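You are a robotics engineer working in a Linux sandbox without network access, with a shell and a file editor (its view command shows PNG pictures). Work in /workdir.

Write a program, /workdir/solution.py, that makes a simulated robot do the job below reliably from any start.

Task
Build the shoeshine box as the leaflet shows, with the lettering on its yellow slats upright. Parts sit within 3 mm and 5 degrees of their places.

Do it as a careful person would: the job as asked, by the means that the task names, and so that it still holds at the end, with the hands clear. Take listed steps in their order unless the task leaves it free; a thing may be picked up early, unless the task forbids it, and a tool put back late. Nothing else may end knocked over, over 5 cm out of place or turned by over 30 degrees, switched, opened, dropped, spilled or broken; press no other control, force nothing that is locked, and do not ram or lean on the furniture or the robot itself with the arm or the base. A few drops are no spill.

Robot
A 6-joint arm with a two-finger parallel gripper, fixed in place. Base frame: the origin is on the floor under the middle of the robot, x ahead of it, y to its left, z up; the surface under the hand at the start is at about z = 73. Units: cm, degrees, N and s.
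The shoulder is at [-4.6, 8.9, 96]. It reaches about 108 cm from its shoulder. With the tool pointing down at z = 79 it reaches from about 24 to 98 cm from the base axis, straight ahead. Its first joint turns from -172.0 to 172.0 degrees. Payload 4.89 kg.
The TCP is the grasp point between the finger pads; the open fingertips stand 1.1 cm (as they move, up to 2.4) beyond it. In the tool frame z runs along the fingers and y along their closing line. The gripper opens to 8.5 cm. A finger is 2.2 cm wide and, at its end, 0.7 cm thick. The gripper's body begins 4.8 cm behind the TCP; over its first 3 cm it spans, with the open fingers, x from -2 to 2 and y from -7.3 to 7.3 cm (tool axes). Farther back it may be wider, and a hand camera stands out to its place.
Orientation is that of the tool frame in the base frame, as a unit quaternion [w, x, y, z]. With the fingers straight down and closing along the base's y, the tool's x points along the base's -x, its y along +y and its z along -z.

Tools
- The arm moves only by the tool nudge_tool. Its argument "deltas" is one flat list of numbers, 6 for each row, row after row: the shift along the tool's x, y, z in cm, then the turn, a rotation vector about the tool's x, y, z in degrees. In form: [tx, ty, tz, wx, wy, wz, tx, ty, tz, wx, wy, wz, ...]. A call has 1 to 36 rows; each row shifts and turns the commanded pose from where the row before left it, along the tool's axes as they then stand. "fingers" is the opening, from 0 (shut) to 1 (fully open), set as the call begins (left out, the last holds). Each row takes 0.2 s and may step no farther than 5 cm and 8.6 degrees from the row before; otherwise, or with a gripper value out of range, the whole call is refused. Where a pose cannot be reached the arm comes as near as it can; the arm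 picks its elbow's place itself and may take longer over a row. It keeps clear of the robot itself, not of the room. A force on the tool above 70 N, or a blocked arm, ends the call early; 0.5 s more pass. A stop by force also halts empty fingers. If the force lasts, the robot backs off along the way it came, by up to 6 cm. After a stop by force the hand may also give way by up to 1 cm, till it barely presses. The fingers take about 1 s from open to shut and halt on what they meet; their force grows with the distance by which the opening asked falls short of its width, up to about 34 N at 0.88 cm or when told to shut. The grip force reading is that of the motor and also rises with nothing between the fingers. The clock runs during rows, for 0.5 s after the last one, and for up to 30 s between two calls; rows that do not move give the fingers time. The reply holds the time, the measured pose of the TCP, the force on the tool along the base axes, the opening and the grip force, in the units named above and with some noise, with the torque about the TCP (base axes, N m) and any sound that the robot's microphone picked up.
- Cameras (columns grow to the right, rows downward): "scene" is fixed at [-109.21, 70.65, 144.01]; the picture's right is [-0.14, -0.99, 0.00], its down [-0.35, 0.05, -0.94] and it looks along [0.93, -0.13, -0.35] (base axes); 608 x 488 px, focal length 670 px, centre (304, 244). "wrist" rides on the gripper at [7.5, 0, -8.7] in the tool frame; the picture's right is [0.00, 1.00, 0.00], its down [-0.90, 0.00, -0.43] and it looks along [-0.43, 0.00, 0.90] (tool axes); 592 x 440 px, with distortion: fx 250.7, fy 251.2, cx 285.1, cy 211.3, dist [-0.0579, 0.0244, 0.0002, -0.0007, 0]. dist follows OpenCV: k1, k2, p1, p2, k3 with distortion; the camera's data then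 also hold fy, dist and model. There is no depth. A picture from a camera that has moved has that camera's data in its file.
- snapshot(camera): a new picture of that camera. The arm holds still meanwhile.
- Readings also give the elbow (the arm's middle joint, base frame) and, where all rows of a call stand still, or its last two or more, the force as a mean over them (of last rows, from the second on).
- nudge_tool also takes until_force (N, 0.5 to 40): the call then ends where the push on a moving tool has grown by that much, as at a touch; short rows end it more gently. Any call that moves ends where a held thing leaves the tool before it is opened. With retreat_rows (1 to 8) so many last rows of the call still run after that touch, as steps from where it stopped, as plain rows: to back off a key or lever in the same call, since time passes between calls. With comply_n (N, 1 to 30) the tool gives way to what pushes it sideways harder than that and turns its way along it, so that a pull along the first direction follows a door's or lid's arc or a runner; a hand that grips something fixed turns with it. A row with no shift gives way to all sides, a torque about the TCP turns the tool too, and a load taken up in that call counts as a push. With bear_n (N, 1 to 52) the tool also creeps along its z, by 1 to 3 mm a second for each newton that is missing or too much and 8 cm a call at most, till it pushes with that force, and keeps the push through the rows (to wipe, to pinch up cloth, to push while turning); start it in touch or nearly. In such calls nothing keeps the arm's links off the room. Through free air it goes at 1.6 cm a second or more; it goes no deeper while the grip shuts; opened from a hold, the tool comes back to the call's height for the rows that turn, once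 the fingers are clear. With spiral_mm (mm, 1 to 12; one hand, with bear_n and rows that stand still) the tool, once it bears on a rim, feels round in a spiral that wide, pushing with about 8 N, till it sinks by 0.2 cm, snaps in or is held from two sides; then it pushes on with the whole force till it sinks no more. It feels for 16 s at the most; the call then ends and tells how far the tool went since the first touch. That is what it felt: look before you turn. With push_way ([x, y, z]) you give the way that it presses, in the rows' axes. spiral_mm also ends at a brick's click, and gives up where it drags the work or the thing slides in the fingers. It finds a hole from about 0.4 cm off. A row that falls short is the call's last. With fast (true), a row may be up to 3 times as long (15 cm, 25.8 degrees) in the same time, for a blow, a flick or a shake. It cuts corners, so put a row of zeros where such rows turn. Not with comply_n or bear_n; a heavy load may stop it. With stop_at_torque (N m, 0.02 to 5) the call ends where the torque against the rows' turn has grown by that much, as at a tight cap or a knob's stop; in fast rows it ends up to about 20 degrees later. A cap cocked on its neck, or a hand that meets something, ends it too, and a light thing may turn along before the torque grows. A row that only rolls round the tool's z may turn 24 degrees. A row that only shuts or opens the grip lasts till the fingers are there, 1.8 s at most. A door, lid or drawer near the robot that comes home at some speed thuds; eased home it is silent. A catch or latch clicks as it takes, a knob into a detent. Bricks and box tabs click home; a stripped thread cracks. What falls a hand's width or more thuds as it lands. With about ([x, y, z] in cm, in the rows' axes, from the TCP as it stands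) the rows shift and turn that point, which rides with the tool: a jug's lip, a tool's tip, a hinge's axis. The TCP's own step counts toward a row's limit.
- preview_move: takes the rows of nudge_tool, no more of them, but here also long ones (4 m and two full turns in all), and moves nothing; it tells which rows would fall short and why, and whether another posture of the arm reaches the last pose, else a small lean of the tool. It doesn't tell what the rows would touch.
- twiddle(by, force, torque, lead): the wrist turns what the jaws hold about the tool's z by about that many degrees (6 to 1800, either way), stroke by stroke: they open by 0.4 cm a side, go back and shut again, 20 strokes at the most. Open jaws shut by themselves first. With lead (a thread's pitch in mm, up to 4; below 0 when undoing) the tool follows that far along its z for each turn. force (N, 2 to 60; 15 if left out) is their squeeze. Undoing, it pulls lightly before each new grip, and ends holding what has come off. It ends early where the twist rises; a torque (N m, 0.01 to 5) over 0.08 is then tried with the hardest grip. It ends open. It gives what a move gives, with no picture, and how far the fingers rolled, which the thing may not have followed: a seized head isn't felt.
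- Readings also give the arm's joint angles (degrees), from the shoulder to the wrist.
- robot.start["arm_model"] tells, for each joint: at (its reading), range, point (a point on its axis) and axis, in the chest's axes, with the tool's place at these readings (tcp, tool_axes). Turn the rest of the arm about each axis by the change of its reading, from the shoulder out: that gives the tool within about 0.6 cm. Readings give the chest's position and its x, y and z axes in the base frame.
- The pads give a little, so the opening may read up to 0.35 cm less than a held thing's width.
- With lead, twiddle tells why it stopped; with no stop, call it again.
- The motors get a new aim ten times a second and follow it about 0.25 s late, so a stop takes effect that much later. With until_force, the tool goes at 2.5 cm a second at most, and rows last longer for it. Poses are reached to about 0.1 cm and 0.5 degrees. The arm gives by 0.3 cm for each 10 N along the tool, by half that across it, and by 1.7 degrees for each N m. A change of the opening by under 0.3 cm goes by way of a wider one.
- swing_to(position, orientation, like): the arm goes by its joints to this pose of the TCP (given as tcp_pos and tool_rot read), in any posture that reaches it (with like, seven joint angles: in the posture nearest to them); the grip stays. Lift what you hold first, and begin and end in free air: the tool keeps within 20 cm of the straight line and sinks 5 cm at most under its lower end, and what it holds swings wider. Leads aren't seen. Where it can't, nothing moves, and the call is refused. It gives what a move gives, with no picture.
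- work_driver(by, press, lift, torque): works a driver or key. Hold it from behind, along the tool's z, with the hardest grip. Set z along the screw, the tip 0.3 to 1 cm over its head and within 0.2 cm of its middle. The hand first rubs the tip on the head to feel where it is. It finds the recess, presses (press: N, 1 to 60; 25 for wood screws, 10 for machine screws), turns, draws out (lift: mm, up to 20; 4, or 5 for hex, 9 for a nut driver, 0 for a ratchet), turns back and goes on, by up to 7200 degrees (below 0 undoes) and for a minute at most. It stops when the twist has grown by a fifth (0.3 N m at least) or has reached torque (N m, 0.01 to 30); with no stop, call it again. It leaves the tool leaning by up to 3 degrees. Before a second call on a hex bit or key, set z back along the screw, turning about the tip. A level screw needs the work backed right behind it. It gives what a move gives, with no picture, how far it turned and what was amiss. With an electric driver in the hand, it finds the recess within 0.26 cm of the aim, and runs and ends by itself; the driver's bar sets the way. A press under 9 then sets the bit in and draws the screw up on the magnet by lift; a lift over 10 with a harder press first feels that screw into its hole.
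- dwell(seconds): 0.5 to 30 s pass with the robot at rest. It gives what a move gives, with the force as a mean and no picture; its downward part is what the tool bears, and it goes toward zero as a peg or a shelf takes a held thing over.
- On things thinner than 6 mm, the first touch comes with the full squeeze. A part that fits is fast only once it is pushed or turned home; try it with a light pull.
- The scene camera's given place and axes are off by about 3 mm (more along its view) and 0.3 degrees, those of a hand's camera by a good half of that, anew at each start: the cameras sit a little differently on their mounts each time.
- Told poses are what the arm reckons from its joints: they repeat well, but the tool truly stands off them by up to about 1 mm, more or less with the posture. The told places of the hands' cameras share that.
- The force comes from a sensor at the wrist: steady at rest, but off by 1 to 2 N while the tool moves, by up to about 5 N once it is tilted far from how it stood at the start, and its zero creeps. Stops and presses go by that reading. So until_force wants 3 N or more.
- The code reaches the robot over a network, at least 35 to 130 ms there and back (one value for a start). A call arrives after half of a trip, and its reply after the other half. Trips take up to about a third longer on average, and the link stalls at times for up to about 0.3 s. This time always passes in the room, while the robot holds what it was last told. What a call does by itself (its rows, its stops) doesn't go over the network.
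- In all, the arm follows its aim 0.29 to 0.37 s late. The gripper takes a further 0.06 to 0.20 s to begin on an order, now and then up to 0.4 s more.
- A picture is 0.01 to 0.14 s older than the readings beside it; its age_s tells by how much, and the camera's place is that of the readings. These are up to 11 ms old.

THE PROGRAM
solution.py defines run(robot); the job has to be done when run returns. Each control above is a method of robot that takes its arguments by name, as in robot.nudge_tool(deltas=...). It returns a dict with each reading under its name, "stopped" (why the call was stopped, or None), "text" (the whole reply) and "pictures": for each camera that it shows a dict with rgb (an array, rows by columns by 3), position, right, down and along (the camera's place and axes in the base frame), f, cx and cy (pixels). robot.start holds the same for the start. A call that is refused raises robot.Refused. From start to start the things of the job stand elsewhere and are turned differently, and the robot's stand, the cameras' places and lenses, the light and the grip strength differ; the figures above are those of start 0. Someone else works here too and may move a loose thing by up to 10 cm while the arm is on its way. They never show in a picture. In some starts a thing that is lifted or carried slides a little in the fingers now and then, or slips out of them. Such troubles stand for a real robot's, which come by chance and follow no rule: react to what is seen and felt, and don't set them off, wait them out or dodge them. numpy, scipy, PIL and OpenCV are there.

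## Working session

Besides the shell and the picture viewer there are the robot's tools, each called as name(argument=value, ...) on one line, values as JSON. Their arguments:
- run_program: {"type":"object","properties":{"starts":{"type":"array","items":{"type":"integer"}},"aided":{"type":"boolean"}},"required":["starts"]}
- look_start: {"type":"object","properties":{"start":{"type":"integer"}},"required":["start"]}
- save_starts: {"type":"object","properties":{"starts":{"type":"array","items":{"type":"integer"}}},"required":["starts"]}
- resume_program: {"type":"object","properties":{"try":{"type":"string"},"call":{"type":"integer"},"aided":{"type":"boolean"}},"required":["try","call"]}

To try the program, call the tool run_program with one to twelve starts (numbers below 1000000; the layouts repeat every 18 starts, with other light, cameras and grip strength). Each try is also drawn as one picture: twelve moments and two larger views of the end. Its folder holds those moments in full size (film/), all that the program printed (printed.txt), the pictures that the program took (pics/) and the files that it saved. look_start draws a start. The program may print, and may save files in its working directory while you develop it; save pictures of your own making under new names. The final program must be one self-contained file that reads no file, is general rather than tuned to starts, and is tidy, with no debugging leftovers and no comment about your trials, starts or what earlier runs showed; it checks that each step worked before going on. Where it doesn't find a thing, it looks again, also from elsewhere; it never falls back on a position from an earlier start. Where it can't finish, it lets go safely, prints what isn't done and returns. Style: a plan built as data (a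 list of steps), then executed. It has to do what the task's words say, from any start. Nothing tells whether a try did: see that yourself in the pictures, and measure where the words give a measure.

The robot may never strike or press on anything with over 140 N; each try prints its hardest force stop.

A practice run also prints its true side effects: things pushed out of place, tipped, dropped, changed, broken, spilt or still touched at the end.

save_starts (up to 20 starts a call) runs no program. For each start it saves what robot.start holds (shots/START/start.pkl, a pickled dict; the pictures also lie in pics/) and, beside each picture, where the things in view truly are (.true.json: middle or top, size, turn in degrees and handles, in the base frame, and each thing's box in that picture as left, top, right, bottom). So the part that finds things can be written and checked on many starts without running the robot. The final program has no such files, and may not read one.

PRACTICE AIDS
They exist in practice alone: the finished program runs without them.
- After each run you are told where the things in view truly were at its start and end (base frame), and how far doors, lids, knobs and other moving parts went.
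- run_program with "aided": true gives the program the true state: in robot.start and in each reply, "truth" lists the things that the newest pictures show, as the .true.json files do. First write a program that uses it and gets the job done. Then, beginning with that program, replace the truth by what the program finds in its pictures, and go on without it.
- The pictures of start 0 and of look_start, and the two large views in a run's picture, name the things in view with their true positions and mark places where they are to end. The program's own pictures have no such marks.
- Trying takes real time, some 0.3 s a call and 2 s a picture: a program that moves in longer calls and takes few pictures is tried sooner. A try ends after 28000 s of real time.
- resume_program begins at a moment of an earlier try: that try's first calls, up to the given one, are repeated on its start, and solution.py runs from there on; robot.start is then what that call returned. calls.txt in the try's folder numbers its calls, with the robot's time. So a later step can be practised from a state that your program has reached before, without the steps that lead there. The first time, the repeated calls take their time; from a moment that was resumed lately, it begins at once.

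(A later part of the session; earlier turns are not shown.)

```bash
cd /workdir && cat src/j_work.py
```

```text
# ---------------------------------------------------------------- the work

class Workshop:
    """Carries out the steps of the plan, and puts right what goes wrong."""

    def __init__(self, robot):
        self.arm = Arm(robot)
        self.room = Room(self.arm)
        self.hand = Hand(self.arm, self.room)
        self.eyes = Eyes(robot, self.hand)
        self.origins = []

    def approach(self, thing, grip):
        """Brings the open fingers to just before a thing, looking at it twice on the way."""
        room, hand, eyes = self.room, self.hand, self.eyes
        tool = thing.T @ grip.hand
        perches = [tool @ shift(z=-11), room.over(tool @ shift(z=-5), tool[2, 3] + 10), tool @ shift(z=-5)]
        perch, opening = next(((T, opening) for opening in (8.5, grip.opening) for T in perches
                               if room.passable([T], opening, 0.5)), (perches[-1], grip.opening))
        hand.travel(perch, opening)
        views = [eyes.look()]
        eyes.confirm(thing, views)
        check_way_round(thing, views, room.things)
        distance, angle = gap(tool, thing.T @ grip.hand)
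        if not eyes.check_loose(views, thing.middle, 8.0) or distance > 0.4 or angle > 10:
            raise Trouble(f"things have shifted about the {thing.shape.name}")
        hand.open(grip.opening)
        hand.go(thing.T @ grip.hand @ shift(z=-5))
        eyes.confirm(thing, [eyes.look()], 0.08)

    def pick(self, thing, grip):
        arm, hand = self.arm, self.hand
        self.approach(thing, grip)
        tool = above_table(thing.T @ grip.hand, grip)
        if not (hand.creep(tool @ shift(z=-0.9)) and hand.creep(tool, 0.2, 4.0)):
            hand.go(arm.aim @ shift(z=-0.1))
        try:
            if -(inv(tool) @ arm.tool)[2, 3] > min(0.6 * grip.bite, grip.bite - 0.22):
                raise Trouble(f"the fingers met something beside the {thing.shape.name}")
            hand.close_on(thing, grip)
        except Trouble:
            self.room.bumps += [*apply(arm.tool, block([0], both(grip.opening / 2 + 0.3), [fingertip(grip.opening)]))]
            thing.misses += 1
            raise
        self.origins, bite, thing.misses = [] if grip.swings else [thing.T], hand.grip.bite, 0
        if grip.swings:
            if not hand.move(swinging(thing, grip)):
                raise Trouble(f"the {thing.shape.name} does not swing up")
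            hand.move([arm.aim] * 5, fingers=0.0)
        hand.go(next(T for T in (raised(arm.aim, up) for up in (6, 4.5, 3.5, 0)) if arm.solve(T) is not None), 1.0)
        self.eyes.check_load(self.eyes.look_twice())
        if hand.grip.bite < 0.5 * bite - 0.1:
            raise Trouble(f"the {thing.shape.name} slid in the fingers")

    def lower(self, goal, beyond=0.3):
        """Brings the held part down to a pose, till it touches."""
        hand, thing = self.hand, self.hand.held
        tool = goal @ inv(hand.grip.hold)
        if not 0 < (self.arm.aim - tool)[2, 3] < 7 or gap(tool, raised(self.arm.aim, (tool - self.arm.aim)[2, 3]))[0] > 1:
            hand.travel(raised(tool, 3.5))
            self.eyes.check_load(self.eyes.look_twice())
            tool = goal @ inv(hand.grip.hold)
        tool = above_table(tool, hand.grip)
        if not self.room.hand_fits(tool, hand.grip.width + 0.6, 0.0, [thing]) or self.room.posture(tool, [thing]) is None:
            raise Trouble(f"the hand has no room to set the {thing.shape.name} down")
        above = pose([*tool[:2, 3], self.arm.aim[2, 3]], tool[:3, :3])
        if not (hand.align(above, apply(hand.grip.hold, thing.shape.middle))
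                and hand.creep(raised(self.arm.aim, (tool - above)[2, 3] + 0.7))
                and hand.creep(raised(self.arm.aim, -0.7 - beyond), 0.1, 3.0)):
            hand.go(raised(self.arm.aim, 0.05))

    def set_down(self, goal, rest=None):
        """Lets go of the held part at a pose, and checks whether it rests where it is meant to."""
        thing = self.hand.held
        self.lower(goal)
        self.hand.release()
        thing.T, thing.moves = goal if rest is None else rest, thing.moves + 1
        try:
            self.eyes.confirm(thing, [self.eyes.look()], 0.25)
        except Trouble:
            thing.doubts = 0

    def park(self, goal):
        """Puts the held part on the free table, in the way that suits how it is held by now."""
        better = parking(self.room, self.hand.held, self.hand.grip)
        self.set_down(goal if better is None else better)

    def hang_up(self, goal, rest):
        """Lays the held divider on the notched slats, where it comes to hang upright."""
        self.hover(goal, 3.5)
        self.set_down(self.room.floor.T @ goal, self.room.floor.T @ rest)

    def drag(self, thing, start, way):
        """Rests the shut fingers lightly on a lying thing and draws it along the table."""
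        arm, hand = self.arm, self.hand
        hand.travel(raised(start, 5.0), 0.0)
        self.eyes.confirm(thing, [self.eyes.look()])
        if not (hand.creep(raised(start, 0.7)) and hand.creep(raised(start, -1.5), 0.1, 3.0)):
            hand.go(raised(arm.aim, -0.12))
            hand.creep(pose(way) @ arm.aim, 0.5, 15.0)
        hand.back_off()
        thing.T, thing.lost, thing.misses, thing.moves = pose(way) @ thing.T, True, 0, thing.moves + 1

    def stand_up(self, goal, ledge):
        """Leans the held slat on a ledge and pushes its foot in, till it stands upright."""
        room, hand, eyes, slat = self.room, self.hand, self.eyes, self.hand.held
        self.hover(goal, 3.0)
        self.lower(room.floor.T @ goal, 0.0)
        hand.release(0.7)
        slat.T = room.floor.T @ ledge @ LEANED[0]
        hand.travel(room.floor.T @ ledge @ PUSH[0], PUSH_OPENING)
        views = [eyes.look()]
        eyes.check_box(views)
        best_fit(slat, views, room.things, [room.floor.T @ ledge @ T for T in LEANED], certainty(0.4, 3.0))
        eyes.confirm(slat, views)
        before, behind, pushed = (room.floor.T @ ledge @ T for T in PUSH)
        if not hand.creep(behind, force=4.0):
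            room.racks |= covered([apply(behind, block(both(1.1), both(4.0), [0]))])
            raise Trouble("the fingers met something beside the floor board")
        hand.creep(pushed, 0.15, 5.0)
        hand.go(self.arm.aim @ shift(x=1.0, z=-0.2), 0.3)
        hand.go(before)
        views = [eyes.look()]
        best_fit(slat, views, room.things, [room.floor.T @ ledge @ T for T in STOOD_UP], certainty(0.25, 3.0), 0.0)
        eyes.confirm(slat, views)

    def hover(self, goal, height):
        """Holds the part above a pose on the box, and measures both; gives the views."""
        room, hand, eyes = self.room, self.hand, self.eyes
        for _ in range(3):
            tool = raised(room.floor.T @ goal, height) @ inv(hand.grip.hold)
            hand.travel(tool)
            views = eyes.look_twice()
            eyes.check_load(views)
            if not eyes.check_box(views):
                eyes.search(FLOOR)
            elif gap(tool, raised(room.floor.T @ goal, height) @ inv(hand.grip.hold))[0] < 1.5:
                return views
        raise Trouble("the box and the part do not keep still")

    def insert(self, step):
        """Brings the held part into its seat and lets go of it."""
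        arm, room, hand, eyes, part = self.arm, self.room, self.hand, self.eyes, self.hand.held
        for offset in OFFSETS:
            flip = next((flip for flip in part.shape.flips
                         if can_seat(room, step, part, hand.grip.hold @ flip, hand.grip.width - 0.2, 0.55)), None)
            if flip is None:
                raise Trouble(f"the {part.shape.name} cannot reach its seat as it is held")
            hand.grip.hold, self.origins = hand.grip.hold @ flip, [origin @ flip for origin in self.origins]
            views = self.hover(step.seat @ step.way[0], HOVER)
            seat = eyes.seat(step, views[:1]) @ shift(*offset)
            entry, *way, goal = (seat @ T @ inv(hand.grip.hold) for T in step.way + [np.eye(4)])
            if hand.align(entry, apply(hand.grip.hold, [0, 0, part.shape.corners[:, 2].min()])):
                fix = arm.aim @ inv(entry)
                if all(hand.creep(fix @ T, 0.25, 12.0) for T in way):
                    hand.press(goal)
                    hand.go(raised(arm.aim, 0.3))
                    eyes.check_load(eyes.look_twice())
                    if np.abs(apply(part.T - seat, part.shape.corners)[:, 2]).max() < 0.55:
                        break
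            hand.go(raised(arm.aim, max(0.0, (entry - arm.aim)[2, 3]) + 1.0), 0.5)
        else:
            raise Trouble(f"the {part.shape.name} does not go into its seat")
        hand.release()
        part.T = seat
        views = eyes.look_twice()
        eyes.check_box(views)
        if not (eyes.sits(step, part, views) or eyes.sits(step, part, eyes.circle(part.middle, 9.0, 25.0))):
            part.lost = True
            raise Trouble(f"the {part.shape.name} does not sit in its place")
        room.install(step, part)

    def do(self, job):
        try:
            if job.grip:
                self.pick(job.thing, job.grip)
            getattr(self, job.action)(*job.given)
        except Trouble:
            if not job.thing.lost:
                self.room.failed.append(job.grip)
            raise

    def let_go(self):
        """Frees the hand: a held part goes back, or to the free table, or else straight down."""
        arm, room, hand, part = self.arm, self.room, self.hand, self.hand.held
        if not part:
            hand.back_off()
        for origin in self.origins + [None]:
            try:
                if hand.held and (goal := parking(room, part, hand.grip) if origin is None else origin) is not None:
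                    self.set_down(goal)
            except Trouble as trouble:
                note(trouble)
        if hand.held:
            hand.creep(raised(arm.aim, TABLE - part.corners[:, 2].min() - 0.3), 0.3, 4.0)
            part.lost = True
            hand.release()

    def carry_out(self, step):
        """Works till a step is done; tells whether it is."""
        room, patience, scene = self.room, 12, None
        for _ in range(24):
            if step in room.built or patience <= 0:
                break
            job = None
            try:
                if scene is not None:
                    self.let_go()
                self.eyes.search(step.shape, scene)
                scene = None
                if seated := [part for part in room.loose if in_seat(room, step, part)]:
                    room.install(step, seated[0])
                else:
                    self.do(job := next_job(room, step))
            except Exception as trouble:
                note(f"{step.name}: {trouble}")
                wanted = next((part for part in room.loose if part.shape is step.shape), room.floor)
                patience, scene = (patience - 1, self.arm.tool[:3, 3]) if job else (patience - 3, wanted.middle)
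        return step in room.built

    def inspect(self):
        """Looks at the box from all sides; parts that are not in their places count as loose again."""
        room, eyes = self.room, self.eyes
        views = eyes.circle(room.floor.middle, 13.0, 25.0) + [eyes.look("scene")]
        if not eyes.check_box(views):
            eyes.search(FLOOR)
            return False
        for step, part in list(room.built.items()):
            if eyes.sits(step, part, views):
                room.install(step, part)
            else:
                note(f"{step.name}: it is not in its place")
                part.lost = True
                del room.built[step]
        return len(room.built) == len(PLAN)

    def withdraw(self):
        try:
            if self.hand.held or self.arm.tool[2, 3] < TABLE + 20:
                self.let_go()
            self.hand.travel(self.room.over(self.arm.home, TABLE + 32))
        except Exception as trouble:
            note(trouble)


def run(robot):
    shop = Workshop(robot)
    try:
        shop.eyes.survey()
        for _ in range(3):
            if not all(shop.carry_out(step) for step in PLAN) or shop.inspect():
                break
    except Exception as trouble:
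        note(trouble)
    shop.withdraw()
    undone = [step.name for step in PLAN if step not in shop.room.built]
    note("Not done: " + ", ".join(undone) if undone else "The shoeshine box is built.")
```

```bash
cd /workdir && sed -n '60,200p' runs/020_start69/log.txt | cut -c1-170; cat dev/debug.py dev/det.py dev/rs.py
```

```text
[244]   confirm notched slat [(0.91, 122)] [-0.02  0.05 -0.02] [ 0.2 -0.2 -0. ]
[247]   confirm notched slat [(0.93, 120)] [0.01 0.   0.02] [-0.   0.1 -0. ]
[251]   closed 0.8 [0.87 0.19 0.36] [-0.09 -0.04 -0.02]
[254]   load [(0.86, 42), (0.93, 106)] [-0.01 -0.   -0.  ] [-0.  -0.1  0. ] bite 2.23
[259]   load [(0.8, 41), (0.84, 30)] [ 0.11 -0.   -0.03] [-0.  0. -0.] bite 2.26
[270]   press -0.01 [-0.54 -0.76 11.47] [-0.04  0.11  0.02]
[273]   load [(0.84, 39), (0.0, 0)] [ 0.03 -0.    0.02] [-0.   0.4  0. ] bite 2.25
[277]   sits second notched slat True [(0.81, 116), (0.86, 79)] [0.04 0.02 0.03] [-0.4  0.4 -0. ]
[277] first divider JOB insert divider [61.8 48.  77.6] tilt 0 cost 2.3 w 0.6 2.6 slant 0 5s
[282]   confirm divider [(0.84, 90)] [-0.03  0.07  0.01] [-0.  0.  0.]
[285]   confirm divider [(0.85, 96)] [0.   0.03 0.01] [ 0.1  0.1 -0. ]
[289]   closed 0.6 [0.67 0.25 0.51] [-0.03  0.02  0.03]
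[292]   load [(0.61, 32), (0.8, 28)] [ 0.   -0.01  0.06] [ 0.   0.2 -0. ] bite 1.68
[296]   load [(0.48, 32), (0.9, 83)] [-0.01 -0.   -0.03] [-0.  -0.2 -0. ] bite 1.69
[302] TRUTH divider [44.1, 51.9, 79.5] -38.0 3 off [-0.1 -0.1  0.3]
[303] STOP  stopped in row 3: the force on the tool changed by [46.3, 54.55, 83.61] [2.3, 2.9, 0.4]
[307]   press 0.03 [-0.86 -0.6  14.54] [ 0.16 -0.02  0.05]
[310]   load [(0.78, 27), (0.74, 26)] [-0.24 -0.   -0.26] [-0.  -4.6 -0. ] bite 1.68
[311] NOTE first divider: the divider cannot reach its seat as it is held
[311]   let_go
[311]   set_down
[315]   load [(0.58, 24), (0.67, 17)] [ 0.04 -0.01  0.  ] [0.  0.7 0. ] bite 1.72
[321] STOP  stopped in row 11: the force on the tool changed b [63.97, 50.31, 82.34] [1.1, -0.7, 0.8]
[325]   confirm divider [(0.89, 97)] [-0.02  0.04  0.08] [ 0.1 -0.2 -0.1]
[335]   box 0.73 [-0.09 -0.14 -0.01] [ 0.1 -0.  -0.2]
[335] first divider JOB insert divider [61.7 48.2 77.7] tilt 0 cost 2.3 w 0.6 2.6 slant 0 6s
[338]   confirm divider [(0.9, 82)] [-0.01 -0.11 -0.03] [0.2 0.1 0.1]
[341]   confirm divider [(0.9, 82)] [-0.01 -0.01  0.01] [ 0. -0. -0.]
[345]   closed 0.6 [0.81 0.25 0.25] [ 0.02 -0.03 -0.01]
[348]   load [(0.65, 31), (0.84, 42)] [0.03 0.   0.09] [-0.   0.4 -0. ] bite 1.62
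[352]   load [(0.68, 32), (0.9, 86)] [-0.01  0.   -0.02] [ 0.  0. -0.] bite 1.64
[360]   press 0.03 [-1.02 -1.31 11.19] [-0.13  0.26  0.03]
[363]   load [(0.81, 25), (0.43, 13)] [-0.    0.   -0.11] [-0.  -0.1 -0. ] bite 1.74
[367]   sits first divider True [(0.9, 82), (0.68, 26)] [0.03 0.02 0.07] [-0.4  0.3  0.2]
[367] second divider JOB insert divider [65.1 44.6 77.6] tilt 0 cost 2.3 w 0.6 2.6 slant 0 6s
[372]   confirm divider [(0.93, 97)] [ 0.01 -0.01  0.  ] [-0.3 -0.1  0.1]
[375]   confirm divider [(0.88, 96)] [-0.01  0.    0.02] [ 0.  -0.1 -0. ]
[379]   closed 0.6 [0.39 0.23 0.48] [ 0.06 -0.02  0.08]
[382]   load [(0.67, 32), (0.84, 47)] [-0.01  0.    0.04] [-0.  -0.1 -0. ] bite 1.73
[386]   load [(0.71, 32), (0.84, 73)] [ 0.01  0.   -0.04] [ 0.   0.2 -0. ] bite 1.78
[392] STOP  stopped in row 3: the force on the tool changed by [34.1, 55.22, 83.51] [0.2, 0.2, 0.8]
[395]   press 0.09 [ 0.18  0.77 11.37] [-0.14  0.17  0.03]
[398]   load [(0.82, 24), (0.52, 11)] [-0.    0.   -0.04] [ 0.  -0.2 -0. ] bite 1.81
[402]   sits second divider True [(0.89, 84), (0.47, 15)] [-0.01  0.04  0.05] [-0.4  0.1  0. ]
[402] NOTE third divider: no part can be taken to its seat
[402]   let_go
[408] NOTE third divider: no part can be taken to its seat
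[408]   let_go
[413] NOTE third divider: no part can be taken to its seat
[413]   let_go
[417] NOTE third divider: no part can be taken to its seat
[420] NOTE Not done: third divider, top board, heel tread, sole tread
[420] cpu 196 pictures 121


# ================= development hooks
import pickle, time, traceback, sys
np.set_printoptions(precision=2, suppress=True, linewidth=200)
_log, _moves = open("log.txt", "w"), open("moves.txt", "w")
_state = dict(calls=0, last={}, shots=[], t0=time.process_time(), shop=None)


def trace(*words):
    print(f"[{_state['calls']}]", *words, file=_log, flush=True)


def note(*words):
    trace("NOTE", *words)
    if sys.exc_info()[0] not in (None, Trouble):
        trace(traceback.format_exc())
    if _state.get("talk", True):
        print(*words, flush=True)


_KEYS = {"stopped", "text", "time", "tcp_pos", "tool_rot", "force", "mean force", "ft_torque", "gripper_width", "gripper_force", "joint angles", "elbow",
         "joints allow a turn about the tool's z of", "chest position", "chest axes", "truth", "pictures", "taken"}


class Spy:
    def __init__(self, robot):
        self._r = robot
        self.start, self.Refused = robot.start, robot.Refused

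    def __getattr__(self, name):
        def call(**k):
            reply = getattr(self._r, name)(**k)
            _state["calls"] += 1
            if "tcp_pos" in reply:
                w, x, y, z = reply["tool_rot"]
                _state["tool"] = pose(reply["tcp_pos"], Rotation.from_quat([x, y, z, w]).as_matrix())
                print(_state["calls"], reply["time"], len(k.get("deltas", [])) // 6, {a: round(b, 2) for a, b in k.items() if a != "deltas"}, reply["tcp_pos"], reply.get("mean force", reply["force"]),
                      reply["ft_torque"], reply["gripper_width"], (reply["stopped"] or "")[:45], file=_moves, flush=True)
            extra = {key: v for key, v in reply.items() if key not in _KEYS and name != "preview_move" and not key.startswith("stopped")}
            if extra or reply.get("stopped"):
                trace("STOP", extra or "", (reply.get("stopped") or "")[:50], reply.get("tcp_pos"), reply.get("force"))
            for t in reply.get("truth") or []:
                if t["name"] in ("leaflet", "white tray"):
                    continue
                known = _state["last"].setdefault(t["name"], [])
                entry = (t["centre"], t["yaw"], t["tilt"])
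                if not any(np.abs(np.subtract(e[0], entry[0])).max() < 0.25 and abs(e[2] - entry[2]) < 2.5 and abs(wrap(e[1] - entry[1])) < 2.5 for e in known):
                    shop = _state["shop"]
                    if shop.room.table.any():
                        mine = [th for th in shop.room.things if th.shape.name == t["name"]]
                        poses = [Thing(th.shape, _state['tool'] @ shop.hand.grip.hold) if th is shop.hand.held else th for th in mine]
                        d = min((np.subtract(t["centre"], th.middle) for th in poses), key=np.linalg.norm, default=np.ones(3) * 99)
                        if np.linalg.norm(d) > 0.25 and np.abs(d - _state.get("d", 0)).max() > 0.25:
                            trace("TRUTH", t["name"], *entry, "off", d.round(2))
                        _state["d"] = d
                    known.append(entry)
            return reply
        return call


def _wrap(owner, name, before=None, after=None):
    inner = getattr(owner, name) if not isinstance(owner, dict) else owner[name]

    def outer(*a, **k):
        memo = before(*a, **k) if before else None
        result = None
        try:
            result = inner(*a, **k)
            return result
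        finally:
            if after:
                after(memo, result, *a, **k)
    owner.__setitem__(name, outer) if isinstance(owner, dict) else setattr(owner, name, outer)


def _delta(A, B, shape):
    return (apply(B, shape.middle) - apply(A, shape.middle)).round(2), np.degrees(rotvec(B @ inv(A))).round(1)


def _q(thing, views):
    return [(round(float(q), 2), n) for q, n in (agreement(thing, [v], _state["shop"].room.things) for v in views)]


def _save(memo, view, eyes, camera="wrist"):
    _state["shots"].append(dict(call=_state["calls"], camera=camera, told=view.told, f=view.f, centre=view.centre, tool=view.tool, width=view.width,
                                jpg=cv2.imencode(".jpg", np.uint8(view.image.clip(0, 255)), [cv2.IMWRITE_JPEG_QUALITY, 96])[1], clear=np.packbits(view.clear),
                                mount=view.device.mount.copy(), balance=view.device.balance.copy(),
                                things=[(t.shape.name, t.T.copy(), t is eyes.hand.held) for t in eyes.room.things]))
    _state.setdefault("states", {})[_state["calls"]] = _dump()


def _dump():
    shop = _state["shop"]
    room, hand = shop.room, shop.hand
    return dict(parts=[(p.shape.name, p.T, p.lost, p.moves, p.doubts) for p in room.parts], leaflet=room.leaflet.T, bumps=list(room.bumps),
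                built={s.name: room.parts.index(p) for s, p in room.built.items()}, aim=shop.arm.aim, origin=shop.origins,
                held=hand.held and (room.parts.index(hand.held), dict(vars(hand.grip))))


def _job(memo, job, room, step):
    if job:
        trace(step.name, "JOB", job.action, job.thing.shape.name, job.thing.middle.round(1), "tilt", round(tilt(job.thing.T)),
              *(("cost", round(job.grip.cost, 1), "w", job.grip.width, round(job.grip.opening, 1), "slant", round(slant(job.thing.T @ job.grip.hand))) if job.grip else (job.given[2],)), f"{time.process_time() - memo:.0f}s")


_wrap(Workshop, "__init__", after=lambda m, r, shop, robot: _state.update(shop=shop))
_wrap(Eyes, "look", after=_save)
_wrap(globals(), "next_job", lambda *a: time.process_time(), _job)
_wrap(Eyes, "confirm", lambda e, th, *a: th.T, lambda T, r, e, th, views, *a: trace("  confirm", th.shape.name, _q(th, views), *_delta(T, th.T, th.shape)))
_wrap(Eyes, "check_load", lambda e, v: e.hand.grip.hold, lambda H, r, e, views: trace("  load", _q(e.hand.held, views), *_delta(H, e.hand.grip.hold, e.hand.held.shape), "bite", round(e.hand.grip.bite, 2)))
_wrap(Eyes, "fit_box", after=lambda m, r, e, *a, **k: r and ((r[0] or 0) < 0.5 or gap(r[1], e.room.floor.T)[0] > 0.12) and trace("  box", r[0] and round(r[0], 2), *_delta(e.room.floor.T, r[1], FLOOR)))
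_wrap(Eyes, "sits", after=lambda m, r, e, step, part, views: trace("  sits", step.name, r, _q(part, views), *_delta(e.room.floor.T @ step.seat, part.T, part.shape)))
_wrap(Eyes, "check_loose", lambda e, *a: [(p, p.T) for p in e.room.loose],
      lambda m, r, e, views, *a: [trace("  loose", p.shape.name, p.lost, _q(p, views), *_delta(T, p.T, p.shape)) for p, T in m if p.lost or p.T is not T])
_wrap(Eyes, "recognise", lambda e, *a: [p for p in e.room.parts if p.lost],
      lambda m, r, e, shape, att, cloud, views, least: [trace("  found", p.shape.name, p.middle.round(1), round(heading(p.T[:3, 0])), "up", p.T[2, :3].round(2), round(agreement(p, views, e.room.things)[0], 2))
                                                        for p in m if not p.lost and e.room.table.any()])
_wrap(Eyes, "survey", after=lambda m, r, e: trace("survey", len(e.room.things), [(c.mount[:3, 3].round(2), np.degrees(rotvec(c.mount)).round(2)) for c in e.cameras.values()]))
_wrap(Hand, "press", after=lambda m, r, hand, goal: trace("  press", round(hand.arm.tool[2, 3] - goal[2, 3], 2), hand.arm.force, hand.arm.torque))
_wrap(Hand, "close_on", after=lambda m, r, hand, th, grip: trace("  closed", hand.arm.width, hand.arm.force, (inv(th.T @ grip.hand) @ hand.arm.tool)[:3, 3].round(2)))
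for _name in ("set_down", "stand_up", "let_go", "inspect"):
    _wrap(Workshop, _name, lambda *a, _name=_name: trace(" ", _name))
_run = run


def run(robot):
    try:
        _run(Spy(robot))
    except Exception:
        note(traceback.format_exc()[-900:])
    trace("cpu", round(time.process_time() - _state["t0"]), "pictures", len(_state["shots"]))
    pickle.dump(_state["shots"], open("shots.pkl", "wb"))
    room = _state["shop"].room
    pickle.dump((_state["states"], room.table, room.racks, {k: (c.mount, c.balance) for k, c in _state["shop"].eyes.cameras.items()}), open("states.pkl", "wb"))
exec(open('/workdir/dev/lib.py').read())
ref=pickle.load(open('data/ref.pkl','rb'))
verbose='-v' in sys.argv
for seed in [int(a) for a in sys.argv[1:] if a!='-v']:
    S=load(seed); cam=Camera(certainty(0.3,0.2)); t0=time.time()
    V=[View(s['pic'],cam,s['tool'],8.5) for s in S if s['tag']=='survey']
    white_balance(cam,V)
    cl=Cloud(V,(-30,-15),(105,110)); things=[]; log=[]
    for sh,(n,att) in STOCK.items():
        things+=find(sh,n,att,cl,V,things)
        if sh is FLOOR:
            fit([t for t in things if t.shape is not LEAFLET],V,things,(3,2,1.5),{cam:(np.eye(4),certainty(0.3,0.2)),things[-1]:(pose([0,0,73.8])@turn(Z,heading(things[-1].T[:3,0])),certainty((1e3,1e3,.02),(.1,.1,1e3)))},[cam])
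    things.append(find_leaflet(cl,things))
    parts=[t for t in things if t.shape is not LEAFLET]
    fl=[t for t in things if t.shape is FLOOR][0]
    fit(parts,V,things,(2,1.5),{cam:(np.eye(4),certainty(0.3,0.2)),fl:(pose([0,0,73.8])@turn(Z,heading(fl.T[:3,0])),certainty((1e3,1e3,.02),(.1,.1,1e3)))},[cam])
    out=[]
    for t in truths(S):
        if t['name']=='white tray': continue
        c=[th for th in things if th.shape.name==t['name']]
        if not c: out.append('MISSING '+t['name']); continue
        th=min(c,key=lambda th:np.linalg.norm(th.middle-t['centre'])); d=np.linalg.norm(th.middle-t['centre'])
        dy=wrap(heading(th.T[:3,0])-t['yaw']); 
        if th.shape.flips[1:]: dy=wrap(2*dy)/2
        dt=np.degrees(np.arccos(th.T[2,2]))-t['tilt']
        if th.shape is TOP: dt=tilt(th.T)-t['tilt']
        q=agreement(th,best_views(V,th.middle,7),things)[0]
        if d>(0.25 if t['name']!='leaflet' else 1) or abs(dy)>2.5 or abs(dt)>4.5 or (q<0.5 and t['name']!='leaflet'): out.append(f"{t['name']} d={d:.2f} dy={dy:.0f} dt={dt:.0f} q={q:.2f}")
    print(seed,f'{time.time()-t0:.0f}s',len(things),out,flush=True)
    if verbose:
        for l in log: print('   ',*l)
    pickle.dump((cam.mount,cam.balance,[(t.shape.name,t.T) for t in things],find_racks(V,things)),open(f'data/det{seed}.pkl','wb'))
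# replays the first search after each slip: rs.py RUN...
import sys; _b=sys.argv[1:]; sys.argv=['x','lib']
exec(open('/workdir/dev/rl.py').read())
import re
for run in _b:
    S=shots(run); states,table,racks,C=rebuild(run); lines=open(f'/workdir/runs/{run}/log.txt').read().split('\n')
    for i,l in enumerate(lines):
        if 'slipped out' not in l: continue
        c=int(re.match(r'\[(\d+)',l)[1]); calls=[k for k in sorted(S) if k>c][:4]
        name=re.search(r': the (.*) slipped',l)[1]
        tr=[m for m in lines[max(0,i-6):i+3] if 'TRUTH '+name in m]
        if len(calls)<4 or any(S[k]['camera']!='wrist' for k in calls) or calls[-1]>c+14: continue
        e=eyes_at(states[calls[0]],table,racks,C,S[calls[-1]]['tool']); views=[view_of(S[k],C) for k in calls]
        lost=[p for p in e.room.parts if p.lost]; point=np.mean([S[k]['tool'][:3,3] for k in calls],0); t=time.time(); point=point+float(os.environ.get('OFF',0))
        e.review(views,point,23.0,float(os.environ.get('LEAST',0.45)))
        print(run,c,tr[-1].split('TRUTH')[1].split('off')[0] if tr else name,'=>',*[('LOST' if p.lost else f'{p.middle.round(1)} tilt {np.degrees(np.arccos(p.T[2,2])):.0f} q {agreement(p,views,e.room.things)[0]:.2f}') for p in lost if p.shape.name==name],f'{time.time()-t:.0f}s',flush=True)
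```

```bash
cd /workdir && cat src/g_plan.py
```

```text
# ---------------------------------------------------------------- the plan

@dataclass(eq=False)
class Step:
    """One part of the box: where it sits on the floor board, the parts that guide it there,
    and the poses by which it comes to that seat."""
    name: str
    shape: Shape
    seat: np.ndarray
    guides: tuple
    way: list


def dropped(depth):
    return [shift(z=depth + 0.4)]


def threaded(depth):
    """A slat dips one end past a panel's edge and leans on that panel, so that the other end has room."""
    dip = turn(Y, 4)
    return [shift(-0.4, 0, depth + 1.4) @ dip, shift(-0.4, 0, depth) @ dip, shift(0.25, 0, depth) @ dip,
            shift(0.25, 0, depth - 0.75), shift(0, 0, depth - 0.9)]


DECK = shift(z=0.8)
PLAN = [
    Step("first end panel", PANEL, DECK @ shift(x=-SLOT_X), (FLOOR,), dropped(1.3)),
    Step("second end panel", PANEL, DECK @ shift(x=SLOT_X) @ turn(Z, 180), (FLOOR,), dropped(1.3)),
    Step("first yellow slat", SLAT, DECK @ shift(0, -GROOVE_Y, 1.75), (FLOOR, PANEL), threaded(9.5)),
    Step("second yellow slat", SLAT, DECK @ shift(0, GROOVE_Y, 1.75), (FLOOR, PANEL), threaded(9.5)),
    Step("first notched slat", NOTCHED, DECK @ shift(0, -GROOVE_Y, 5.25), (FLOOR, PANEL), threaded(6.0)),
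    Step("second notched slat", NOTCHED, DECK @ shift(0, GROOVE_Y, 5.25), (FLOOR, PANEL), threaded(6.0)),
    Step("first divider", DIVIDER, DECK @ shift(x=-NOTCH_X), (NOTCHED,), dropped(7.0)),
    Step("second divider", DIVIDER, DECK @ shift(x=NOTCH_X), (NOTCHED,), dropped(7.0)),
    Step("third divider", DIVIDER, DECK, (NOTCHED,), dropped(7.0)),
    Step("top board", TOP, DECK @ shift(z=14.2), (PANEL,), dropped(1.3)),
    Step("heel tread", HEEL, DECK @ shift(-6.7, 0, 14.9), (TOP,), dropped(1.1)),
    Step("sole tread", SOLE, DECK @ shift(6.6, 0, 14.9), (TOP,), dropped(1.1)),
]

# A flat slat is leaned on an edge of the floor board and pushed upright against it. An edge's y points outward.
LEDGES = [turn(Z, side) @ shift(along, out, 0.8) for along in either(0, 3, 6)
          for side, out in ((0, 8.2), (180, 8.2), (90, 13.5), (270, 13.5))]
LEANING = shift(z=0.08) @ turn(X, 65) @ shift(0, 0.4, -1.15)
LEANED = [turn(X, degrees) @ shift(0, 0.4, 1.57 - 1.6 / np.cos(np.radians(degrees))) for degrees in (54, 61, 44)]
STOOD_UP = [turn(X, degrees) @ shift(0, 0.45, 0.15) for degrees in (0, 14, 28)]
PUSH_OPENING = 7.0
PUSH = [hand_pose((0, out, height - 1.6 + fingertip(PUSH_OPENING)), -90)
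        for out, height in ((5.0, 6.0), (5.0, 0.45), (2.0, 0.14))]

# A flat divider is laid with its ears on the notched slats; it swings down about these lines and hangs upright.
RAILS = [DECK @ turn(Z, side) @ shift(x, 0, 7.0) for x in (2.6, 2.0, 1.4) for side in (0, 180)]
BY_THE_EARS = shift(-0.3, 0, -5.85)

HOVER = 2.6
OFFSETS = [(0, 0), (0, 0), (0.17, 0), (-0.17, 0), (0, 0.17), (0, -0.17)]  # where a seat is felt for
PLAIN, FAIR, ANY = 7.0, 11.0, 100.0  # how awkward a grip may be


@dataclass
class Job:
    """An action of the workshop on a thing, the grip by which that is taken first, and what the action is given."""
    action: str
    thing: Thing
    grip: Grip
    given: tuple


def in_seat(room, step, part):
    """Whether a part is where a step wants it, with no corner standing proud."""
    seat, shape = room.floor.T @ step.seat, part.shape
    T = min((part.T @ flip for flip in shape.flips), key=lambda T: gap(T, seat)[1])
    return (shape is step.shape and np.linalg.norm((part.middle - apply(seat, shape.middle))[:2]) < 0.33
            and gap(T, seat)[1] < 5.0 and np.abs(apply(T - seat, shape.corners)[:, 2]).max() < 0.55)


def rate_grips(room, thing):
    """How awkward each grip is for a thing where it lies; endless where the table forbids it."""
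    grips, (tips, ways, costs) = all_grips(thing.shape), grip_table(thing.shape)
    tips, slants = apply(thing.T, tips), np.degrees(np.arccos(np.clip(-ways @ thing.T[2, :3], -1, 1)))
    costs = costs + slants / 20
    costs += 4 * np.sqrt((look_up(room.racks, tips) & (tips[..., 2] < TABLE + 1.35)).mean(1))
    for grip in room.failed:
        if grip in grips:
            costs[grips.index(grip)] += 1.5
    for bump in room.bumps:
        costs += 4 * ((np.linalg.norm(tips[..., :2] - bump[:2], axis=2) < 1.5) & (tips[..., 2] < bump[2] + 0.2)).any(1)
    return np.where((slants < 52) & (tips[..., 2].min(1) > TABLE + 0.1), costs, np.inf)


def can_lift(room, thing):
    """Whether nothing lies on a thing: on its way up it gets no deeper into another than it seems to be now."""
    return all(separation(Thing(thing.shape, raised(thing.T, height)), other, 0.0) >= min(-0.3, now - 0.15)
               for other in room.things if other is not thing
               for now in [separation(thing, other, 0.0)] for height in (0.7, 1.4, 2.2, 3, 5))


def swinging(thing, grip):
    """Tool poses that raise a lying part's top over its foot, till the part hangs straight under the hand."""
    foot, lean = pose(apply(thing.T, [0, 0, thing.shape.corners[:, 2].min()])), lean_and_yaw(thing.T)[0]
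    hands = Arm.line(grip.hand, inv(grip.hold), 1.5)
    return [raised(foot, 1.2 * share) @ pose(rotation=matrix(-share * lean)) @ inv(foot) @ thing.T @ hand
            for share, hand in zip(np.linspace(0, 1, len(hands) + 1)[1:], hands)]


def can_take(room, thing, grip):
    tool = thing.T @ grip.hand
    if grip.swings and not room.passable(swinging(thing, grip)[::3], grip.width, 0.1, without=[thing]):
        return False
    return (all(room.hand_fits(tool @ shift(z=-back), grip.opening, 0.15) for back in (0, 1.5, 3, 5, 8))
            and all(room.hand_fits(raised(tool, up), grip.width, 0.1, [thing]) for up in (0, 3, 6))
            and all(room.posture(T) is not None for T in (tool, tool @ shift(z=-5), raised(tool, 3.5))))


def can_leave(room, thing, tool, width, margin=0.2):
    """Whether the hand can bring a thing down to a tool pose, open there and draw back."""
    return (slant(tool) < 52
            and all(room.hand_fits(T, width + 0.8, margin, [thing])
                    for T in (tool, tool @ shift(z=-3), tool @ shift(z=-6), raised(tool, 3)))
            and all(room.posture(T, [thing]) is not None for T in (tool, tool @ shift(z=-6), raised(tool, 4))))


def can_seat(room, step, thing, hold, width, short=0.1):
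    """Whether the hand can bring a thing to its seat, or to so far short of it."""
    seat = room.floor.T @ step.seat
    return (can_leave(room, thing, raised(seat, short) @ inv(hold), width)
            and room.passable([raised(seat @ step.way[0], up) @ inv(hold) for up in (0, HOVER)], width, 0.05,
                              thing, hold, room.box))


def usable_grips(room, thing, limit, costs=None):
    """The grips by which the hand can take a thing, the plainest first."""
    if can_lift(room, thing):
        costs = rate_grips(room, thing) if costs is None else costs
        for i in np.argsort(costs, kind="stable")[:np.count_nonzero(costs < limit)]:
            if can_take(room, thing, all_grips(thing.shape)[i]):
                yield all_grips(thing.shape)[i]


def in_the_way(room, step):
    """The loose things that lie in a step's seat or over it."""
    passage = [Thing(step.shape, raised(room.floor.T @ step.seat, up))
               for up in np.arange(0, step.way[0][2, 3] + HOVER, 0.7)]
    return [thing for thing in room.loose if any(separation(place, thing, -0.1) < -0.1 for place in passage)]


def insertion(room, step, limit):
    """A job that takes a part straight to its seat. Those nearest to the box go first, before it hems them in."""
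    blocking = in_the_way(room, step)
    for thing in sorted(room.loose, key=lambda part: room.floor.distance(part.corners).min()):
        if thing.shape is step.shape and all(other is thing for other in blocking):
            upright = np.array([grip.hold[2, 2] < -0.6 for grip in all_grips(thing.shape)])
            for grip in usable_grips(room, thing, limit, np.where(upright, rate_grips(room, thing), np.inf)):
                if any(can_seat(room, step, thing, grip.hold @ flip, grip.width) for flip in step.shape.flips):
                    return Job("insert", thing, grip, (step,))


def grips_across(room, thing, limit):
    """The plainest grips that take a flat thing by two of its edges."""
    costs = np.where([grip.width > WIDE for grip in all_grips(thing.shape)], rate_grips(room, thing), np.inf)
    return list(itertools.islice(usable_grips(room, thing, limit, costs), 40))


def standing_up(room, slat, limit):
    """A job that leans a flat slat on an edge of the floor board."""
    grips = grips_across(room, slat, limit)
    needed = np.vstack([block(np.linspace(-10.4, 10.4, 22), (1.2, 2.2, 3.2), [0]),
                        block(either(3.8), (4.0, 5.0, 6.1), [0])])
    free = room.clearance([slat, *room.box])
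    ledges = [room.floor.T @ ledge for ledge in LEDGES]
    for ledge in sorted(ledges, key=lambda T: (look_up(free, apply(T, needed)) < 0.7).sum()) if grips else []:
        later = room.imagined()
        later.twin(room, slat).T = ledge @ STOOD_UP[0]
        if (look_up(room.racks, apply(ledge, needed)).mean() < 0.04
                and room.load_fits(slat.shape, ledge @ LEANING, 0.3, [slat, *room.box])
                and room.passable([ledge @ T for T in PUSH], PUSH_OPENING, 0.3, without=[slat])
                and next(usable_grips(later, later.twin(room, slat), limit), None)):
            for grip, flip in itertools.product(grips, slat.shape.flips):
                goal = ledge @ LEANING @ flip
                if can_leave(room, slat, goal @ inv(grip.hold), grip.width - 0.1, 0.1):
                    return Job("stand_up", slat, grip, (inv(room.floor.T) @ goal, inv(room.floor.T) @ ledge))


def hanging_up(room, divider, limit):
    """A job that lays a flat divider on the notched slats."""
    ready = sum(step.shape is NOTCHED for step in room.built) == 2
    for grip in grips_across(room, divider, limit)[:8] if ready else []:
        for rail, slope, lift, flip in itertools.product(RAILS, (25, 35, 12), (0.3, 0.7, 1.1), DIVIDER.flips):
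            goal = raised(rail, lift) @ turn(Y, 90 - slope) @ BY_THE_EARS @ flip
            if (can_leave(room, divider, room.floor.T @ goal @ inv(grip.hold), grip.width)
                    and all(room.load_fits(DIVIDER, raised(room.floor.T @ goal, up), 0.2, [divider]) for up in range(3))):
                return Job("hang_up", divider, grip, (goal, rail @ BY_THE_EARS))


def topple(shape, up):
    """The way up, in its own frame, in which a shape comes to rest."""
    centre = np.average([solid.mean(0) for solid in shape.solids], 0, [hull.volume for hull in shape.hulls])
    nudges = 0.02 * unit(block(either(0, 1), either(0, 1), either(0, 1)))
    while True:
        trials = unit(up + nudges)
        heights = ((centre - shape.corners) @ trials.T).max(0)
        if heights.min() > heights[0] - 1e-4:
            return up
        up = trials[heights.argmin()]


@functools.cache
def ways_up(shape):
    """The ways up in which a shape may be set down, and for each the one that it ends in."""
    starts = [turn(axis, degrees)[:3, 2] for axis in (X, Y) for degrees in range(0, 360, 10)]
    ends = [topple(shape, up) for up in starts]
    return np.array(starts + ends), np.array(ends + ends)


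def on_table(shape, up):
    """The pose of a shape that touches the table with a way up, with its middle over the origin."""
    T = pose(rotation=Rotation.align_vectors([Z], [up])[0].as_matrix())
    return pose([*-apply(T, shape.middle)[:2], TABLE - apply(T, shape.corners)[:, 2].min()]) @ T


def free_spots(room, thing, attitude):
    """Places and turns on the table that leave room around a shape's footprint, the best first."""
    free = room.clearance([thing])
    centres = block(np.arange(LOW[0], HIGH[0], 1.5), np.arange(LOW[1], HIGH[1], 1.5), [0])
    centres = centres[(look_up(free, centres) > 1.5) & (np.abs(np.hypot(*(centres[:, :2] - room.arm.base).T) - 61) < 24)]
    outline, spots = apply(attitude, thing.shape.probes[::3]), []
    for yaw in range(0, 360, 15):
        least = look_up(free, centres[:, None] + apply(turn(Z, yaw), outline)).min(1)
        twist = gap(turn(Z, yaw) @ attitude, thing.T)[1]
        scores = np.minimum(least, 4.5) - 0.02 * np.linalg.norm(centres - thing.middle * (1, 1, 0), axis=1) - twist / 200
        spots += [(scores[i], pose(centres[i]) @ turn(Z, yaw)) for i in np.argsort(-scores)[:60:4] if least[i] > 1.0]
    return [T for _, T in sorted(spots, key=lambda spot: -spot[0])]


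def rate_set_downs(thing, grips):
    """For each grip and each way up: how poor a way that is to set the thing down, and how far it would drop."""
    starts, ends = ways_up(thing.shape)
    tools = np.array([inv(grip.hold) for grip in grips])
    slants = np.degrees(np.arccos(np.clip(-tools[:, :3, 2] @ starts.T, -1, 1)))
    tips = np.array([apply(tool, tip_corners(grip.width, grip.opening)) for tool, grip in zip(tools, grips)])
    drops = np.maximum(0, (thing.shape.corners @ starts.T).min(0) + 0.1 - (tips @ starts.T).min(1))
    tilts = np.degrees(np.arccos(np.clip(np.abs(ends[:, 2]) if thing.shape is TOP else ends[:, 2], -1, 1)))
    costs = tilts / 4 + 3 * np.linalg.norm(starts - ends, axis=1) + slants / 20 + 5 * drops
    return np.where(slants < 50, costs, np.inf), drops, tilts


def parking(room, thing, grip, choosy=False):
    """A pose on the free table at which a grip can leave a thing, as near to upright as may be.
    Where the thing will be easy to take again is best, and if one is choosy nothing else will do."""
    shape, (starts, ends) = thing.shape, ways_up(thing.shape)
    (costs,), (drops,), tilts = rate_set_downs(thing, [grip])
    best = costs.argmin()
    start = raised(on_table(shape, starts[best]), drops[best])
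    end = pose(rotation=Rotation.align_vectors([Z], [start[:3, :3] @ ends[best]])[0].as_matrix()) @ start
    end = shape.upmost(raised(end, TABLE - apply(end, shape.corners)[:, 2].min()))
    finished = room.imagined()
    finished.parts += [Thing(step.shape, room.floor.T @ step.seat) for step in PLAN if step not in room.built]
    later, free, possible = finished.twin(room, thing), room.clearance([thing]), []
    for spot in free_spots(room, thing, start)[:200]:
        if len(possible) < 40 and can_leave(room, thing, spot @ start @ inv(grip.hold), grip.width, 0.6):
            possible.append(spot @ start)
            later.T = spot @ end
            roomy = look_up(free, apply(later.T, grip_table(shape)[0])).min(1) > 1.2
            costs = np.where(roomy, rate_grips(finished, later), np.inf)
            if next(usable_grips(finished, later, min(3.0 + 2 * (tilts[best] > 10), np.sort(costs)[25]), costs), None):
                return possible[-1]
    return possible[0] if possible and not choosy else None


def setting_down(room, thing, limit):
    """A job that puts a thing on the free table. After two such moves, only one that rights it is of use."""
    costs, (ends, drops, tilts) = rate_grips(room, thing), rate_set_downs(thing, all_grips(thing.shape))
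    idle = (thing.moves > 1) & (tilts > np.degrees(np.arccos(np.clip(thing.T[2, 2], -1, 1))) - 20)
    costs = np.where(costs < limit, costs + np.where(idle | (drops > 1.2), np.inf, ends).min(1), np.inf)
    for grip in itertools.islice(usable_grips(room, thing, np.inf, costs), 4):
        if (goal := parking(room, thing, grip, limit < ANY)) is not None:
            return Job("park", thing, grip, (goal,))


def improvement(room, thing, limit):
    """A job that leaves a thing easier to take."""
    righting = tilt(thing.T) > 40 and {SLAT: standing_up, NOTCHED: standing_up, DIVIDER: hanging_up}.get(thing.shape)
    return righting and righting(room, thing, limit) or setting_down(room, thing, limit)


def dragging(room, thing):
    """A job that draws a lying thing, by the fingertips on its top, to where there is more room round it."""
    eye = thing.middle + 30 * Z
    depth = thing.shape.hit(apply(inv(thing.T), eye), -thing.T[2:3, :3])[0]
    standing = tilt(thing.T) < 15 and thing.shape in (PANEL, SLAT, NOTCHED, DIVIDER)
    if depth == np.inf or thing.moves > 5 or standing or thing.corners[:, 2].min() > TABLE + 2.2:
        return None
    free, points = room.clearance([thing]), apply(thing.T, thing.shape.probes)
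    ways = [length * turn(Z, yaw)[:3, 0] for length in (3, 5, 8, 12) for yaw in range(0, 360, 20)]

    def merit(way):
        crossed = np.mean([look_up(room.racks, points + share * way).mean() for share in (0.25, 0.5, 0.75, 1)])
        return np.quantile(look_up(free, points + way).clip(0, 4), (0, 0.15, 0.4)).mean() - 10 * crossed - np.hypot(*way[:2]) / 15

    ways = [way for way in ways if look_up(room.table, points + way).mean() > 0.97]
    for way, yaw in itertools.product(sorted(ways, key=merit, reverse=True)[:24], (0, 180, 90, -90)):
        start = hand_pose(eye - (depth - fingertip(0.0)) * Z, heading(way) + yaw)
        moves = [pose(share * way + 0.3 * Z) for share in np.linspace(0, 1, 7)]
        if (all(room.load_fits(thing.shape, move @ thing.T, -0.1, [thing]) for move in moves[1:])
                and room.passable([raised(start, 5)] + [move @ start for move in moves], 0.0, 0.3, without=[thing])):
            return Job("drag", thing, None, (thing, start, way))


def remedy(room, future, step, limit):
    """A job that can be done now for a step that could not be done plainly as the room will be by then."""
    def without(where, part):
        emptier = where.imagined()
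        emptier.twin(room, part).lost = True
        return emptier

    left = [room.twin(future, part) for part in future.loose]
    wanted = [room.twin(future, part) for part in in_the_way(future, step)] or [
        part for part in left if part.shape is step.shape]
    neighbours = [part for part in left if any(separation(part, other, 5.0) < 5.0
                                               for other in wanted + [room.floor] if other is not part)]
    for part in neighbours:
        if insertion(without(future, part), step, PLAIN) and (job := improvement(room, part, limit)):
            return job
    for part in wanted:
        if job := improvement(room, part, limit):
            return job
    for part, neighbour in itertools.product(wanted, room.loose):
        if part is not neighbour and separation(part, neighbour, 5.0) < 5.0:
            emptier = without(room, neighbour)
            if improvement(emptier, emptier.twin(room, part), limit) and (job := improvement(room, neighbour, limit)):
                return job


def foresight(room, step):
    """A job for a part that this step or a later one could not get at."""
    future = room.imagined()
    for later in PLAN[PLAN.index(step):]:
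        spare = [part for part in future.loose if part.shape is later.shape]
        if later not in room.built and spare:
            job = insertion(future, later, PLAIN)
            if job is None and (chore := remedy(room, future, later, FAIR)):
                return chore
            future.install(later, job.thing if job else spare[0])


def next_job(room, step):
    """What to do next for a step. A part that the fingers cannot take, or keep missing, is drawn into the open."""
    job = (foresight(room, step) or insertion(room, step, PLAIN) or insertion(room, step, ANY)
           or remedy(room, room, step, ANY))
    if job is None or job.thing.misses > 1:
        stuck = [job.thing] if job else in_the_way(room, step) or [part for part in room.loose if part.shape is step.shape]
        job = next(filter(None, (dragging(room, part) for part in stuck)), job)
    if job is None:
        raise Trouble("no part can be taken to its seat")
    return job
```

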